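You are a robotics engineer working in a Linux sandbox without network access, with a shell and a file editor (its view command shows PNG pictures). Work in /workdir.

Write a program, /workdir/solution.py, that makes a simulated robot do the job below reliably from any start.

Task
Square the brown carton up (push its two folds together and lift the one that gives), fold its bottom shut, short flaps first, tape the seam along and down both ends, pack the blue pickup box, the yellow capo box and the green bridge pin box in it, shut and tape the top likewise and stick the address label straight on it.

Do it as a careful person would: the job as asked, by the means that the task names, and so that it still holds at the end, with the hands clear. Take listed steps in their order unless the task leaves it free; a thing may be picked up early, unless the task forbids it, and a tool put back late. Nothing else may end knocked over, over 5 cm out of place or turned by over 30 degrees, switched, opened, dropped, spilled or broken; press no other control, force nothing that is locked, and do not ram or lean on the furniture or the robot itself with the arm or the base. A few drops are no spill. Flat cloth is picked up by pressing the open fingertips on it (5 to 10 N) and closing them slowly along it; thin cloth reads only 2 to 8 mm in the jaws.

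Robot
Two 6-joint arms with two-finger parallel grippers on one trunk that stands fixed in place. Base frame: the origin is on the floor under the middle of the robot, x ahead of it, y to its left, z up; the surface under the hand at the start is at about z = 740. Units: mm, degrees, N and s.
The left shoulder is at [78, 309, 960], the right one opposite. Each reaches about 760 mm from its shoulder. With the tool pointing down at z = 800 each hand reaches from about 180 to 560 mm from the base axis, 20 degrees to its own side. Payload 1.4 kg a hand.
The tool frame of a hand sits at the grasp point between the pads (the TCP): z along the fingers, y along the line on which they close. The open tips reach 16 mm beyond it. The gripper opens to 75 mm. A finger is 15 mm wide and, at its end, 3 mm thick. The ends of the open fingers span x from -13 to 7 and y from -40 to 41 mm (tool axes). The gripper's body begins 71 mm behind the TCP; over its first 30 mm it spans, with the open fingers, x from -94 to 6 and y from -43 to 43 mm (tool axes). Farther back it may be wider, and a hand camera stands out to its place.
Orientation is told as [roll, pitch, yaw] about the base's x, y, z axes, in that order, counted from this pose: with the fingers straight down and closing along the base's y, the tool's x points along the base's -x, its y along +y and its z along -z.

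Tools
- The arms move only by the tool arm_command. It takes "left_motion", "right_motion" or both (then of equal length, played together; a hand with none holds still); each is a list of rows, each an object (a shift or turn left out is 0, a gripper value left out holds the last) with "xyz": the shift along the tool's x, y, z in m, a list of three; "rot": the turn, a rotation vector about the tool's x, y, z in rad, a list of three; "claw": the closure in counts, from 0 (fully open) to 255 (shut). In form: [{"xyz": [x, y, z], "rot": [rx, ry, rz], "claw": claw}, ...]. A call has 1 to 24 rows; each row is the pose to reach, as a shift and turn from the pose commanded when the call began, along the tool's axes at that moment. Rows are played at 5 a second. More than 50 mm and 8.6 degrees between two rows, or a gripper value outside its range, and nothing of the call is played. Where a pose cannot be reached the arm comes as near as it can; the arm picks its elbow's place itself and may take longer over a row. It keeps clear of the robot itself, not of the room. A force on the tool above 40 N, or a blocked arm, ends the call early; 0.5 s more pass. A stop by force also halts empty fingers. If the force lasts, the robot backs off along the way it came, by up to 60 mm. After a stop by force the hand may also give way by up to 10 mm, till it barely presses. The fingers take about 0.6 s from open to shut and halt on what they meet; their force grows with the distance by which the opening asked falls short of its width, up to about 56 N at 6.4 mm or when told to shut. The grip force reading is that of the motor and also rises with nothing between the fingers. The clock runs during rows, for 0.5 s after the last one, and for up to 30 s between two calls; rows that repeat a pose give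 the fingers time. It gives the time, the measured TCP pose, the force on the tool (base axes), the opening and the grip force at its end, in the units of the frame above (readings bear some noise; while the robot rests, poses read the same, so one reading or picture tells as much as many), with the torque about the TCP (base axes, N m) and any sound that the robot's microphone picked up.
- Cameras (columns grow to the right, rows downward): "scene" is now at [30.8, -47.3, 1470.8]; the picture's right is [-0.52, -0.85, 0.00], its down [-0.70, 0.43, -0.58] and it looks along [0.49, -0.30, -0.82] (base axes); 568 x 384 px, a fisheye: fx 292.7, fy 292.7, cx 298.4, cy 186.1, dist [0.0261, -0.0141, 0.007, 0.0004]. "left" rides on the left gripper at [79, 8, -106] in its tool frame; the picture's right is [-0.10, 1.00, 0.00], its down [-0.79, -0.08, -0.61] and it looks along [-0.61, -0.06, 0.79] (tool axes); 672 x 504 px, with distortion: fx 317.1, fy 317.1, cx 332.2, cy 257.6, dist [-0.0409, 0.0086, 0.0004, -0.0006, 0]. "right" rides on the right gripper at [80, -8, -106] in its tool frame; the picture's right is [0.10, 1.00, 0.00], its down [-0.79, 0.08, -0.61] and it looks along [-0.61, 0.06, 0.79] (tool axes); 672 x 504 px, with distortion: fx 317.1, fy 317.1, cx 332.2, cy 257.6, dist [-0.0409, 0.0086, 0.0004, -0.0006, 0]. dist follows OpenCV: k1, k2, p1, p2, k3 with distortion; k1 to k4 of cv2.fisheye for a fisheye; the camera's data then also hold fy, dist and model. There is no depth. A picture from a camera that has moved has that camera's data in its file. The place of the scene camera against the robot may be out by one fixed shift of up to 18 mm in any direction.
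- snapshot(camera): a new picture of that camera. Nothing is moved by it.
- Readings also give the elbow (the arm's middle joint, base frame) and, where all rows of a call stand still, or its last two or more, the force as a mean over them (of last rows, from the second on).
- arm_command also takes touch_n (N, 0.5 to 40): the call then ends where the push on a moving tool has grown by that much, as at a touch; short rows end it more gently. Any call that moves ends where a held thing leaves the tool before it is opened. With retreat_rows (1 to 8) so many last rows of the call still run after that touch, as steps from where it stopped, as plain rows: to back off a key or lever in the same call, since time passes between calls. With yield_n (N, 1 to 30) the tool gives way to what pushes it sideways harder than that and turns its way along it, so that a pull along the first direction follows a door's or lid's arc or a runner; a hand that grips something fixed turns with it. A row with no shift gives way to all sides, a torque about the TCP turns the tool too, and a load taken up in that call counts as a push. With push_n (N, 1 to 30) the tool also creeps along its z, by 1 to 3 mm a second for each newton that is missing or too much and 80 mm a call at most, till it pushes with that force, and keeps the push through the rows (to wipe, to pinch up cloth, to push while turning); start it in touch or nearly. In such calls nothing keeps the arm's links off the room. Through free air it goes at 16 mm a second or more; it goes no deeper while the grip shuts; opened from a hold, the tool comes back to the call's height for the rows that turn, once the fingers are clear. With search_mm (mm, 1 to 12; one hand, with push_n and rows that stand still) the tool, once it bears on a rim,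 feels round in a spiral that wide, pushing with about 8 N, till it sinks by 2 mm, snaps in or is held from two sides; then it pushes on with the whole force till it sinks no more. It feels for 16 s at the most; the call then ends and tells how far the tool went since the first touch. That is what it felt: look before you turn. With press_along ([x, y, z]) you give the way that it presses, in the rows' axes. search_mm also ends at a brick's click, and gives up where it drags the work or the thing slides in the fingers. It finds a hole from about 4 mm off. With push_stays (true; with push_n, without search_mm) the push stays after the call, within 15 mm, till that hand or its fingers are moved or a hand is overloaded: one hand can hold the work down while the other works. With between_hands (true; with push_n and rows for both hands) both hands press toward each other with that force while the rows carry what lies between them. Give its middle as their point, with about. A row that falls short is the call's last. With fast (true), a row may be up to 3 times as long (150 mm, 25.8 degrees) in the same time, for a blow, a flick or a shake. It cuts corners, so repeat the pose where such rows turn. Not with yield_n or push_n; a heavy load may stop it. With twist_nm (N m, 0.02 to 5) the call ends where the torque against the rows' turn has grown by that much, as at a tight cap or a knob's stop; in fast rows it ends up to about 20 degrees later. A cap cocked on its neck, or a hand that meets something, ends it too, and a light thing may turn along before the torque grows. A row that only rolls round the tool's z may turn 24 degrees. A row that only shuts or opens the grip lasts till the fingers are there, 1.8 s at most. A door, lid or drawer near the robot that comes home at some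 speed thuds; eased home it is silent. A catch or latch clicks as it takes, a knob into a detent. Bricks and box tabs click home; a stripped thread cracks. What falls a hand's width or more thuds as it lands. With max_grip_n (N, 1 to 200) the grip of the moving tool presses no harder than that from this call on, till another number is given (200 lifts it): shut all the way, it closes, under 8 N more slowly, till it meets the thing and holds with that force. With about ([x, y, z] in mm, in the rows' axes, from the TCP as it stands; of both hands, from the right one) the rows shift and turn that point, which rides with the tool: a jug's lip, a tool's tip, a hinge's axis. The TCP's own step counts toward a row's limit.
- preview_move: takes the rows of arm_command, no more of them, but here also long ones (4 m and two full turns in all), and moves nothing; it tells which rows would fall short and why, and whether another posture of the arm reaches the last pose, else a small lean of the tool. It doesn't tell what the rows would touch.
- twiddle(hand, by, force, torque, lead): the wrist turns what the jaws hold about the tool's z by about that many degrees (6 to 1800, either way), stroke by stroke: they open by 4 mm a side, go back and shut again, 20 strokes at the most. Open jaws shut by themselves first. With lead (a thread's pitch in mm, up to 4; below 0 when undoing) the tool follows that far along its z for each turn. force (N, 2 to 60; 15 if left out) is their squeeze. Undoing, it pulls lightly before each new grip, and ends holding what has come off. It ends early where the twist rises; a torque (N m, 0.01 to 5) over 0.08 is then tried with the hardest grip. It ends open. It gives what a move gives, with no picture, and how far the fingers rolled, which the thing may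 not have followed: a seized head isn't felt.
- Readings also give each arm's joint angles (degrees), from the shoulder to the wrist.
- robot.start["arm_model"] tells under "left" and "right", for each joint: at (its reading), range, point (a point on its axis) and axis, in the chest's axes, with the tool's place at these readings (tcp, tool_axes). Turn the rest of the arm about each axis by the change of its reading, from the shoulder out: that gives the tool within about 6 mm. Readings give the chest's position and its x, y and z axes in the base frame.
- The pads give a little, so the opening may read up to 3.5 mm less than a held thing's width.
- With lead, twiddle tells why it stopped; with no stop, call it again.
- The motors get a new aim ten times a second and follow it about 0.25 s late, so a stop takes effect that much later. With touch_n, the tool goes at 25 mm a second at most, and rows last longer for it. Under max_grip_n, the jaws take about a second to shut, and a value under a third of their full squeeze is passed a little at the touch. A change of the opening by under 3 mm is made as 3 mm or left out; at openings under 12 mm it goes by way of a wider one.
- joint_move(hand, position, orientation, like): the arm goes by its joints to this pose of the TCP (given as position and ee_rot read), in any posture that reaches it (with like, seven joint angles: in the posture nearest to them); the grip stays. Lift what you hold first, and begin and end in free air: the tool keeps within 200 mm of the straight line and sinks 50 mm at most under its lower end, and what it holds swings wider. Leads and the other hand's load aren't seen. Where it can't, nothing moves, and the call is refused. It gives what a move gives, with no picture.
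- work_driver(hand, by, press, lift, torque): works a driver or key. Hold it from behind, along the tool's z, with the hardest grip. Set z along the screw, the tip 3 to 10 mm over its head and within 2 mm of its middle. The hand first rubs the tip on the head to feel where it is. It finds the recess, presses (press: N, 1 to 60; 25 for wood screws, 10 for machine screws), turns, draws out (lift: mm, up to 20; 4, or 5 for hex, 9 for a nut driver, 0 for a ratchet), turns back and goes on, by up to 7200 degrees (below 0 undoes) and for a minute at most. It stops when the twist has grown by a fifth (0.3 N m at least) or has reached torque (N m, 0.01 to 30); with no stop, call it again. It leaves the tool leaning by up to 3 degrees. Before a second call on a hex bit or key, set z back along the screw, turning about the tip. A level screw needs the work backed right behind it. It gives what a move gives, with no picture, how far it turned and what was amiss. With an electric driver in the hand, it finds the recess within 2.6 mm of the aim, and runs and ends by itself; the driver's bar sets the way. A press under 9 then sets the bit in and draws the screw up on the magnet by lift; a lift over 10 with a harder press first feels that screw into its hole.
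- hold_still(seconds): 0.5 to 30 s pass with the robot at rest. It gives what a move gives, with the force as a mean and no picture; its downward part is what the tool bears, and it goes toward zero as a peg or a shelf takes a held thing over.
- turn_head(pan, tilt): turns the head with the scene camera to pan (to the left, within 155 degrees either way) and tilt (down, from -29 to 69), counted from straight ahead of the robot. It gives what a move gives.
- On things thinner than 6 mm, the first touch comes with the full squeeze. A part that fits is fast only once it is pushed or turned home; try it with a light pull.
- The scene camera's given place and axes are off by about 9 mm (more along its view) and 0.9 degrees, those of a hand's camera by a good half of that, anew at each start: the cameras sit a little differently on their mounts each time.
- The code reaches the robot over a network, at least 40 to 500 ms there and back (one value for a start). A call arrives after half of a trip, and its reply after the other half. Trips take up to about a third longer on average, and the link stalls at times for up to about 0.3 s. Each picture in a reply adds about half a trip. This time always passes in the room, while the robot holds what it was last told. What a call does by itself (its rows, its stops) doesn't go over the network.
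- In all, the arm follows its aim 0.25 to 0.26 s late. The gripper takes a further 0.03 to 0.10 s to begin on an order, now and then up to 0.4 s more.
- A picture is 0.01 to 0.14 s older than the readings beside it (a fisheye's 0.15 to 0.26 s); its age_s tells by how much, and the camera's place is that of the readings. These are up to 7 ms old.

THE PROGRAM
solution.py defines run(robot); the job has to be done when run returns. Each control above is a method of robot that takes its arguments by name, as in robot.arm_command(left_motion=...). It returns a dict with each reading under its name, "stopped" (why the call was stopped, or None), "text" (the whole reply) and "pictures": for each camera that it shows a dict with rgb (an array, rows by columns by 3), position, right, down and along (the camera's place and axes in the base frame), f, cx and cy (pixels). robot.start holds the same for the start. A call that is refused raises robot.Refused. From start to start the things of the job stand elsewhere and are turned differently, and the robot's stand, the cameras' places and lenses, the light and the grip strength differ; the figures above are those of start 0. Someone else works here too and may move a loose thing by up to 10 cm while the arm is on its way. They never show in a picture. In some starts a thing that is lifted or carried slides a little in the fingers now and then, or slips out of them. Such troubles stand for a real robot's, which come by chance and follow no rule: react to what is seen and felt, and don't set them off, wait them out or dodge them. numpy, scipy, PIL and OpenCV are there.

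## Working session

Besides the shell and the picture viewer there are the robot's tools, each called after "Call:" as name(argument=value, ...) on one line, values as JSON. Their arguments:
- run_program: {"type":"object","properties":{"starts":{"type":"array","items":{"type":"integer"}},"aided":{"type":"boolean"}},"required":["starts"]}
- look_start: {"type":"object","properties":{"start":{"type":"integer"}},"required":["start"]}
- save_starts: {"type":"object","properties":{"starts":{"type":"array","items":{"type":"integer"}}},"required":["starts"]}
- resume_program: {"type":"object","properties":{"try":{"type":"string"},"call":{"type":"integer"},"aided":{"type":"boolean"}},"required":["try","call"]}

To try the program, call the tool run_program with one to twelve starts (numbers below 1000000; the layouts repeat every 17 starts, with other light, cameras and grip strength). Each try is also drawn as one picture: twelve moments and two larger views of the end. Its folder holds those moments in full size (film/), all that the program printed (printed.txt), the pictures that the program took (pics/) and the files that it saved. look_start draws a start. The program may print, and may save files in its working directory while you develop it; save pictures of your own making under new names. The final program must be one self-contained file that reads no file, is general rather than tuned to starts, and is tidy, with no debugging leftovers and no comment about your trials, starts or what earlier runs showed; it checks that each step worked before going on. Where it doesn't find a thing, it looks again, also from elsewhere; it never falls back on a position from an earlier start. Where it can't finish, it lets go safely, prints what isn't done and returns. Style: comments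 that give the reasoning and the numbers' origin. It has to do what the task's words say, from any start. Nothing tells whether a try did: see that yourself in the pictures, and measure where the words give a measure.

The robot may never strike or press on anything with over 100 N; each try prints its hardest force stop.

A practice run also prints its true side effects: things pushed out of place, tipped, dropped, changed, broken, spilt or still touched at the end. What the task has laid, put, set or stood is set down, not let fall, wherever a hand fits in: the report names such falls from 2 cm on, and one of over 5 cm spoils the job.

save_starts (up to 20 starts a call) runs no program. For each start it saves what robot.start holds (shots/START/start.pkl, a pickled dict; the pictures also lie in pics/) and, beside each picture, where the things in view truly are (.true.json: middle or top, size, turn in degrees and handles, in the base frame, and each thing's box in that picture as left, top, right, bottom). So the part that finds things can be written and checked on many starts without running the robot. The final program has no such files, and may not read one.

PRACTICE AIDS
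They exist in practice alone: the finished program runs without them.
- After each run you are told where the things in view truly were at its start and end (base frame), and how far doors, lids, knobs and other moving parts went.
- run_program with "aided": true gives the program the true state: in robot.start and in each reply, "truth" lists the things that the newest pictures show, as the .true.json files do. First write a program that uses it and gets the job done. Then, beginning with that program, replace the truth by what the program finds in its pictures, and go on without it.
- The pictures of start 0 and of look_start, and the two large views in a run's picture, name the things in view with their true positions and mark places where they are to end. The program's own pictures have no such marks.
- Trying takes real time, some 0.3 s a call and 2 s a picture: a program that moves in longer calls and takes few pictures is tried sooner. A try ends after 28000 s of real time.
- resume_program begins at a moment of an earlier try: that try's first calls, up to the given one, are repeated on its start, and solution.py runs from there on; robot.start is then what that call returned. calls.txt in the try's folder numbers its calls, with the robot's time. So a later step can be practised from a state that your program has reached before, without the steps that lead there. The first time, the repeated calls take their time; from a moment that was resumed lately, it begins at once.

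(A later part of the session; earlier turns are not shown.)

```bash
cd /workdir; wc -l src/*.py
```

```text
   374 src/a_core.py
   290 src/b_view.py
   180 src/c_plan.py
   165 src/c_sight.py
    99 src/d_carton.py
    57 src/d_gun.py
   231 src/d_things.py
   280 src/e_bench.py
   459 src/f_carton.py
   371 src/g_tape.py
   291 src/h_pack.py
   178 src/i_run.py
  2975 total
```

```bash
cd /workdir && cp -r src bak/src_107 && cat src/e_bench.py src/i_run.py
```

```text
# ------------------------------------------------------- the robot at its bench

STATION = 816.0     # from the station's left border to its right one
# Rounds of looks for things that have gone missing: the hand, its camera's place, and the point to look at.
SEARCH = ((("left", (330, 160, 1130), (500, 20, 760)), ("right", (350, -480, 1120), (480, -440, 760))),
          (("right", (330, -560, 1120), (400, -640, 760)), ("left", (270, 60, 1120), (330, 0, 760))),
          (("right", (430, -520, 1100), (600, -520, 760)), ("left", (420, 120, 1100), (600, 60, 760))))


def stowed(arm):
    """A pose beside the trunk, from which the arm hides nothing of the table."""
    return Pose([90, -560 * arm.side, 950], rpy(0, 0, -120 if arm.side > 0 else 85))


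def lookout(arm):
    """A pose from which a hand's camera sees the carton from its side, and the head's camera sees past the arm."""
    sight = ((200, -460, 1070), (430, -260, 930), -20) if arm.side > 0 else ((200, 220, 1120), (430, -160, 880), -60)
    return aimed(*sight, arm)


def is_at(arm, refuge):
    return max(arm.goal.apart(refuge(arm))) < 15


def leaning(toward, by, camera):
    """Tool axes with the fingers leaning from straight down, and the camera on the given side."""
    return axes(sind(by) * unit(toward) - cosd(by) * Z, np.asarray(camera, float))


def touching(spot, inward, R):
    """The pose at which the foremost edge of the shut fingertips meets a face at this spot."""
    return tip_at(spot - (abs(inward @ R[:, :2]) @ [7.5, 3]) * inward, R)


def poking(spot, way, R, width=0):
    """The pose at which the fingertips' foremost corner, going this way, is at the spot."""
    return tip_at(spot - R[:, :2] @ (np.sign(way @ R[:, :2]) * [7.5, 3 + width / 2]), R)


def off_place(carton, goal):
    """How far the carton is from the goal, in mm; a degree counts as three."""
    return max(np.linalg.norm((carton.middle - goal.middle)[:2]), 3 * abs(yaw_of(carton.R) - yaw_of(goal.R)))


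class Bench:
    """What is known of the things on the table, the looks that keep it true, and moves that keep clear of them."""

    def __init__(self, robot):
        self.body = Body(robot)
        self.left, self.right = self.body.arms
        self.carton = self.expected = None      # as last seen, and as the step under way is to leave it
        self.taped = set()                      # its ends that are
        self.boxes, self.packed = {}, {}        # the boxes on the table; those in the carton, in its axes
        self.gun = self.gun_home = self.held = None     # held: the gun's pose in the right hand, while it is there
        self.label = self.stuck = None          # the label on its feeder, and on the carton
        self.smoothed = False
        self.feeder = self.leaflet = None
        self.failed_grasps = []                 # of the gun, where it lies awkwardly
        self.dead_ends = []                     # places of the carton from which the step at hand was out of reach
        self.eases = {}                         # how well the carton can be taped at the places tried so far
        self.front = self.border = None         # x of the table's edge, y of the station's left border

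    def other(self, arm):
        return self.left if arm is self.right else self.right

    def shape(self, arm, width=None):
        return Shape(arm, arm.width if width is None else width, arm.load)

    def things(self, without=()):
        """Blocks for all that stands in the station, other than the carton and what is in it."""
        named = {**self.boxes, "feeder": self.feeder, "leaflet": self.leaflet, "label": self.label and round_label(self.label)}
        blocks = [block for name, block in named.items() if block and name not in without]
        return blocks + (gun_blocks(self.gun) if self.gun and not self.held and "gun" not in without else [])

    def neighbours(self):
        """Blocks for the stations on both sides: low things from just beyond the borders, and leaflets like ours."""
        sides = ((self.border, 1), (self.border - STATION, -1))
        return ([Block([self.front + 300, y + 230 * out, TABLE + 25], np.eye(3), [600, 400, 50]) for y, out in sides] +
                [Block([self.leaflet.p[0], y + 280 * out, self.leaflet.p[2]], rot_z(-90) @ rot_x(-27), [500, 60, 297]) for y, out in sides])

    def around(self, carton=None, without=(), other=None):
        """The obstacles: the things, the carton (as it is, or as given) and maybe another arm."""
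        return Obstacles(self.things(without) + self.neighbours() + (carton or self.carton).blocks(without), other)

    # ---------------------------------------------------------------- moving

    def travel(self, goals, widths=None, exact=True, preferred=()):
        """Takes arms by free ways to their goals, one after the other."""
        for arm, goal in goals.items():
            other = self.other(arm)
            shape = self.shape(arm, max((widths or {}).get(arm, 0), arm.width))

            def way():
                return route(shape, self.around(other=(self.shape(other), other.goal)), arm.goal, goal, preferred)

            for refuge, idle in ((lookout, other in list(goals)[1:]), (stowed, is_at(other, lookout))):
                if idle and Obstacles([], (self.shape(other), other.goal)).spare(shape, goal) < (-3 if refuge is lookout else 25):
                    self.travel({other: refuge(other)}, exact=False)
            if max(arm.goal.apart(goal)) > 3 or widths:
                arm.trim = np.zeros(6)
                try:
                    rows = way()
                except Trouble:
                    if not is_at(other, lookout):
                        raise
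                    self.travel({other: stowed(other)}, exact=False)
                    rows = way()
                self.body.play({arm: rows + rows[-1:]}, widths)
        if exact:
            self.body.settle(*goals)

    def out_first(self):
        """The arms in the order in which they withdraw: a stowed one might else bar the other's way."""
        return sorted(self.body.arms, key=lambda arm: is_at(arm, stowed))

    def approach(self, poses, widths, recheck=None):
        """Brings hands just short of a thing, looks whether it is still there, and corrects them by what is seen.

        poses is a function that gives each hand's pose from what is known at the time.
        """
        self.travel(poses(), widths, exact=False)
        (recheck or self.recheck_carton)(self.glance(*poses()))
        self.body.move(poses(), speed=60)
        self.body.settle(*poses())

    def seize(self, arm, what, least, most, **options):
        """Shuts the jaws, and makes sure by their opening that the thing is between them."""
        self.body.grip({arm: 0}, **options)
        if arm.width > most:
            self.body.grip({arm: 0})
        DEV.note('seize', what, arm.width, self.body.reply[arm.name + '_grip_force'])  #dev
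        if not least <= arm.width <= most:
            raise Trouble(f"the {arm.name} hand has no proper hold of the {what}")

    def draw_nearer(self, name, block, recheck):
        """Reaches over a thing that is too far off to be taken, hooks the fingertips behind it, and draws it in.

        block is a function that gives its block as last seen. Returns the shift.
        """
        body, box, around, options = self.body, block(), self.around(without=[name]), []
        others = self.things([name]) + self.carton.blocks()

        def hook(by, depth, out, aside, lean, spin):
            """The pose at which the fingers, 8 mm thick, bear on the upper edge of a face, and reach so far past it."""
            box, R = block(), leaning(rot_z(aside) @ out, lean, -out) @ rot_z(spin)
            return tip_at(box.p + (abs(out @ box.R) @ box.half + 8 / cosd(lean) - by) * out + box.half[2] * Z + depth * R[:, 2], R)

        for face, by in itertools.product((0, 90, 180, 270), (100, 70, 40)):
            out = box.R @ rot_z(face) @ X
            if out[0] > 0.55 and min(room_between([Block(box.p - t * by * out, box.R, 2 * box.half)], others) for t in (0.5, 1)) > 6:
                for arm, gap, *how in itertools.product(body.arms, (10, 5), [out], (0, 20, -20), (20, 27, 34, 41, 48), (0, 90, -90)):
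                    width = 0 if how[3] else box.half[0 if face % 180 else 1]       # two fingertips side by side keep it straight
                    options.append((1 - by * out[0] / 80 - gap / 25 + abs(how[1]) / 60 + how[2] / 100 + abs(how[3]) / 300, self.shape(arm, width),
                                    [(hook(*step, *how), around) for step in ((-gap, 16), (-gap, -25), (by, 16))], (arm, width, gap, by, *how)))
        arm, width, gap, by, *how = best_of(options, "reach behind the " + name, -0.7)
        self.approach(lambda: {arm: hook(-gap, -25, *how)}, {arm: width}, recheck)
        body.move({arm: hook(-gap, 16, *how)}, speed=30)
        body.move({arm: [hook(*step, *how) for step in ((by, 16), (by - 10, 10), (by - 10, -25))]}, speed=40)
        return -by * how[0]

    # ---------------------------------------------------------------- looking

    def glance(self, *arms):
        return [self.body.look(name) for name in ("scene", *(arm.name for arm in arms))]

    def look_from(self, arm, eyes, target):
        """A list with a picture of the target from the first of the eyes that the hand's camera gets to, or an empty one."""
        other = self.other(arm)
        shape, around = self.shape(arm), self.around(other=(self.shape(other), other.goal))
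        for eye, roll in itertools.product(eyes, (0, 30, -30, 60, -60)):
            pose = aimed(eye, target, roll, arm)
            if arm.room(pose) > 6 and around.spare(shape, pose) > 20:
                self.travel({arm: pose}, exact=False)
                return [self.body.look(arm.name)]
        return []

    def survey(self):
        """Calibrates the arms and cameras, and finds everything."""
        body = self.body
        body.take(body.robot.turn_head(pan=-15, tilt=55))
        body.play({arm: arm.swing(arm.goal, stowed(arm)) for arm in body.arms})
        views = [body.look("scene")]
        for arm in body.arms:
            for sight in SURVEY[arm.name]:
                pose = aimed(*sight, arm)
                body.play({arm: arm.swing(arm.goal, pose) + [pose]})
                views.append(body.look(arm.name))
            body.play({arm: arm.swing(arm.goal, stowed(arm))})
        spots = calibrate(body, views)
        self.carton = Carton([400, -150, TABLE + CARD], rot_z(-90), 2)
        self.update(views, guess=True)
        # The pictures alone leave the height of it all open by some millimetres; the table settles it.
        heights = [box.p[2] - box.half[2] for box in self.boxes.values()] + [self.carton.lowest - 1]
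        error = (np.median(heights) - TABLE) * Z
        body.head = (body.head[0] - error @ views[0].given.R, body.head[1])
        for arm in body.arms:
            arm.shift = arm.shift - error
            arm.goal = arm.pose
        for view in views:
            view.p = view.p - error
        self.update(views)
        self.leaflet = find_leaflet(spots - error, views)
        self.front, self.border = find_station(views, self.things())
        DEV.surveyed(self, error)  #dev

    def update(self, views, guess=False):
        """Finds all things anew. Returns the names of those that don't show, which are taken to be where they were."""
        carton = find_carton(views, [like for like in (self.carton, self.expected) if like], self.taped, self.things(), guess)
        self.carton, self.expected = carton or self.carton, None if carton else self.expected
        walls, found = self.carton.blocks(), {"carton": carton}
        for name in BOXES:
            if name not in self.packed:
                found[name] = find_box(views, name, walls + self.things([name]), self.boxes.get(name))
                self.boxes.update({name: found[name]} if found[name] else {})
        found["gun"] = find_gun(views, walls + self.things(["gun"]), self.gun)
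        self.gun = found["gun"] or self.gun
        self.gun_home = self.gun_home or self.gun
        if 1 in self.taped:
            self.stuck = find_stuck_label(views, self.carton, self.things()) or self.stuck
        if not self.stuck:
            found["label"] = find_label(views, walls + self.things(["feeder", "label"]), self.label)
            self.label = found["label"] or self.label
            self.feeder = self.label and feeder_under(self.label)
        return [name for name, thing in found.items() if not thing]

    def watch(self, thoroughly=False):
        """Steps back and looks at the station from three sides; if that won't do, from more."""
        self.travel({arm: lookout(arm) for arm in self.out_first()}, exact=False)
        self.body.pin_down()
        views = self.glance(*self.body.arms)
        if thoroughly or "carton" in self.update(views) or not (self.gun and self.label and len({*self.boxes, *self.packed}) == len(BOXES)):
            for looks in SEARCH:
                for name, eye, target in looks:
                    arm = getattr(self, name)
                    views += self.look_from(arm, [np.add(eye, [back, 0, 0]) for back in (0, -50, -100)], target)
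                    self.travel({arm: lookout(arm)}, exact=False)
                missing = self.update(views)
                if not missing:
                    break
            if "carton" in missing or not self.gun:
                raise Trouble(f"the {' and the '.join(missing)} can't be seen")
        DEV.watched(self, 'watch')  #dev
        return views

    def recheck_carton(self, views, strict=True):
        """Corrects the carton's place by pictures from close by."""
        hand = self.right.pose
        carried = gun_blocks(Pose(hand.p + hand.R @ self.held.p, hand.R @ self.held.R)) if self.held else []
        carton, share = fit_carton(views, self.carton, self.taped, self.things() + carried, 6)
        shift = np.linalg.norm(carton.middle - self.carton.middle)
        DEV.note('recheck', round(share, 2), carton.middle - self.carton.middle)  #dev
        if share > SURE - 0.1 and shift < 22:
            self.carton = carton
        elif strict:
            raise Trouble("the carton is not where it was")
        DEV.watched(self, 'close')  #dev

    def spot(self, carton, ys, yaws, hardship=lambda carton: 0, without=()):
        """A free place for the standing carton, near to where the arms work best.

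        ys and yaws give that place at 350, 410 and 470 mm from the robot.
        """
        things, places = self.things(["leaflet", *without]), []
        for x, shift, twist in itertools.product(range(345, 500, 12), range(-45, 61, 15), (0, -4, 4, -8, 8)):
            y, yaw = (np.interp(x, (350, 410, 470), values) for values in (ys, yaws))
            places.append((abs(x - 415) / 150 + max(0, 362 - x) / 20 + abs(shift) / 70 + abs(twist) / 20, x, y + shift, yaw + twist))
        best = (np.inf, None)
        for cost, *place in sorted(places):
            if cost < best[0]:
                there = carton.placed(*place)
                cost += sum(max(0, 1.5 - off_place(there, bad) / 25) for bad in self.dead_ends)
                cost += max(0, self.front - 5 - min(there.wall(side).skin()[:, 0].min() for side in there.SIDES)) / 12
            if cost < best[0]:
                cost += max(0, 14 - room_between(there.blocks(), [self.leaflet])) / 5 + max(0, 40 - room_between(there.blocks(), things)) / 35
            if cost < best[0]:
                best = min(best, (cost + hardship(there), there), key=lambda found: found[0])
        DEV.note('dry spot', round(best[0], 2), brief(best[1], False))  #dev
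        return best[1]


# --------------------------------------------------------------------- the job

MOST_TRIES = 7      # of one step


class Job(Packer):
    """Chooses each step by what it sees, so that one that failed comes up again."""

    def __init__(self, robot):
        super().__init__(robot)
        self.tries, self.out_of_reach = collections.Counter(), collections.defaultdict(list)    # by the steps' names

    def by_try(self, name, *values):
        """The value for this try of a step; the last one holds for all later tries."""
        return values[min(self.tries[name], len(values) - 1)]

    def parking(self, which):
        name, goal = f"move the gun for the {which}", self.gun_spot()
        due = gun_apart(self.gun, goal) > self.by_try(name, 20, 35, 50, 70, 100, np.inf) or self.gun_room(self.gun) < 2 or propped(self.gun)
        yield name, due, lambda: self.shift_gun(goal)

    def clearing(self):
        """The steps that take boxes out of the way: the left hand needs 6 cm beside the carton."""
        there = self.spot(self.carton.folded(90).placed(0, 0, 0, BOTTOM_UP), *FOR_SHORT_FLAPS, without=BOXES)
        zone = [Block(there.middle * [1, 1, 0] + TABLE * Z, rot_z(yaw_of(there.R)), [LONG + 120, WIDE + 30, 200])]
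        for name, box in self.boxes.items():
            yield f"move the {name}", self.tries[f"move the {name}"] < 2 and room_between([box], zone) < 0, lambda: self.relay(name, zone)

    def in_place(self, name, due, step, where, fussy=False, awkward=lambda goal: False):
        """A step. If it is fussy, or was out of reach, the carton is first moved to where that step goes best."""
        placing, self.dead_ends = "place the carton to " + name, self.out_of_reach[name] if due else []
        if due and self.tries[placing] < 2 * fussy + len(self.dead_ends):
            goal = where(self.carton)
            yield placing, off_place(self.carton, goal) > (15 if self.dead_ends else 35) or awkward(goal), lambda: self.place(goal)
        yield name, due, step

    def mid_table(self, carton):
        return self.spot(carton, *(FOR_PACKING if self.taped else FOR_SHORT_FLAPS))

    def closing(self, end):
        """The steps that shut and tape an end: the name of each, whether it is due, and how to do it."""
        carton, which = self.carton, "top" if end > 0 else "bottom"
        angles = {side: carton.flaps[side, end] for side in carton.SIDES}

        def hard_to_tape(goal):
            here, there = (self.taping(place, self.things(["gun"]))[0] for place in (carton, goal))
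            return here < min(0.2, there - 0.2)

        yield from self.parking(which)
        if max(angles["front"], angles["back"]) < 30:
            for arm in (self.right, self.left):
                yield from self.in_place(f"fold the {arm.name} {which} flap", angles[arm.name] < 66, lambda: self.fold_short(arm), self.mid_table)
            for side in ("left", "right"):      # below 80 degrees, a short flap jams the long ones
                name = f"crease the {side} {which} flap"
                yield from self.in_place(name, angles[side] < self.by_try(name, 180, 82, 76), lambda: self.crease(side), self.spot_for_long_flaps)
        for side in (carton.far_side, carton.near_side):
            name = f"fold the {side} {which} flap"
            yield from self.in_place(name, angles[side] < self.by_try(name, 41, 35, 30), lambda: self.fold_long(side), self.spot_for_long_flaps, True)
        yield from self.in_place(f"tape the {which}", True, self.tape, self.spot_for_tape, True, hard_to_tape)

    def steps(self):
        """All steps that are left, in their order."""
        carton, self.dead_ends = self.carton, []

        def turning(roll):
            name = f"turn the carton from {carton.roll} to {roll} degrees"
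            return self.in_place(name, carton.roll != roll, lambda: self.tip_over(roll), self.mid_table)

        if not self.taped:
            if carton.roll == LYING:
                yield from self.parking("bottom")
                yield from self.clearing()
                name = "square the carton up"
                yield name, carton.square < self.by_try(name, 74, 74, 55), lambda: self.square_up(self.by_try(name, 0, 0, 1.3, -1.3, 0, 2.5, -2.5))
                yield from self.in_place("stand the carton up", True, lambda: self.stand_up(self.tries["stand the carton up"] < 3), self.mid_table)
            yield from turning(BOTTOM_UP)
            yield from self.closing(-1)
        if 1 not in self.taped:
            yield from turning(UPRIGHT)
            for name in BOXES:
                step = "pack the " + name
                yield from self.in_place(step, name not in self.packed, lambda: self.pack(name, self.tries[step] < 4), self.mid_table)
                if len(self.packed) == 1 and self.tries["make room"] < 3:
                    yield from self.in_place("make room", self.behind_seam(self.contents()[name])[1] > -19, lambda: self.shove(name), self.mid_table)
            yield from self.closing(1)
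        yield from self.in_place("stick the label on", not self.stuck, self.stick_label, self.spot_for_tape)
        yield from self.in_place("smooth the label", not self.smoothed, self.smooth_label, self.spot_for_tape)
        if gun_apart(self.gun, self.gun_home) > 25:
            name = "make room for the gun"
            crowded = room_between(carton.blocks(), gun_blocks(self.gun_home)) < 35
            yield name, self.tries[name] < 2 and crowded, lambda: self.place(self.spot(carton, *FOR_SHORT_FLAPS))
            yield "put the gun back", True, lambda: self.shift_gun(self.gun_home)

    def back_off(self, arm):
        """Moves a hand that is close to something by 5 cm, to where it has most room."""
        other = self.other(arm)
        shape, around = self.shape(arm), self.around(other=(self.shape(other), other.goal))
        ways = [arm.goal.shifted(50 * unit(up * Z - back * arm.goal.R[:, 2] + out * X))
                for up, back, out in ((0.3, 1, 0), (1, 1, 0), (1, 0, 0), (1, 0, 0.6))]
        ways = [way for way in ways if arm.room(way) > 0]
        if ways and around.spare(shape, arm.goal) < 15:
            self.body.move({arm: max(ways, key=lambda way: around.spare(shape, way))}, speed=50)

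    def let_go(self):
        """After a step was broken off: slackens the arms, backs them off, and sets down what they carry."""
        body = self.body

        def slacken(arm):
            body.move({arm: arm.pose})
            if arm.load is not None:
                body.grip({arm: 0})
                if arm.width < 12:      # what it held has slipped out
                    arm.load, arm.weight, self.held = None, 0.0, None if arm is self.right else self.held

        def release(arm):
            if arm.load is None:
                body.grip({arm: max(arm.width + 12, 20)}, max_grip_n=200)

        def withdraw(arm):
            if arm.load is None:
                self.travel({arm: lookout(arm)}, exact=False)

        for step, arm in itertools.product((slacken, release, self.back_off, withdraw), self.out_first()):
            with contextlib.suppress(Trouble, body.robot.Refused):      # the next move may still come off
                step(arm)
        for arm in body.arms:
            if self.held and arm is self.right:
                self.put_gun_down()
            elif arm.load is not None:
                take = self.carried[2]
                self.travel({arm: over(take)})
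                self.put(arm, take, over(take).p - take.p)

    def work(self):
        """Does the job. Returns the step that it gave up on, if any."""
        name, shaken = None, 0
        while True:
            try:
                if shaken:
                    self.let_go()
                self.watch(thoroughly=shaken)
                name, step = next(((name, step) for name, due, step in self.steps() if due), (None, None))
                if not name or self.tries[name] >= MOST_TRIES:
                    return name
                self.tries[name] += 1
                DEV.step(self, name)  #dev
                shaken = 0
                step()
                if self.expected:
                    self.carton, self.expected = self.expected, self.carton
            except (Trouble, self.body.robot.Refused) as trouble:
                print(f"{trouble}; letting go and looking again")
                DEV.note(DEV.n, 'TROUBLE', trouble)  #dev
                if isinstance(trouble, Unreachable):
                    self.out_of_reach[name].append(self.carton)
                shaken += 1
                if shaken > 4:
                    return "get its hands free"

    def undone(self):
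        return [stage for stage, done in (("square the carton up, fold its bottom shut and tape it", -1 in self.taped),
                                          *(("pack the " + name, name in self.packed) for name in BOXES),
                                          ("shut and tape the top", 1 in self.taped), ("stick the label on", self.smoothed)) if not done]


def run(robot):
    job = Job(robot)
    try:
        job.survey()
        failed = job.work()
    except (Trouble, robot.Refused) as trouble:
        failed = f"look the station over ({trouble})"
    if failed:
        print(f"The robot could not {failed}. Not done: {'; '.join(job.undone() or [failed])}.")
    else:
        print("The carton is packed, taped and labelled.")
```

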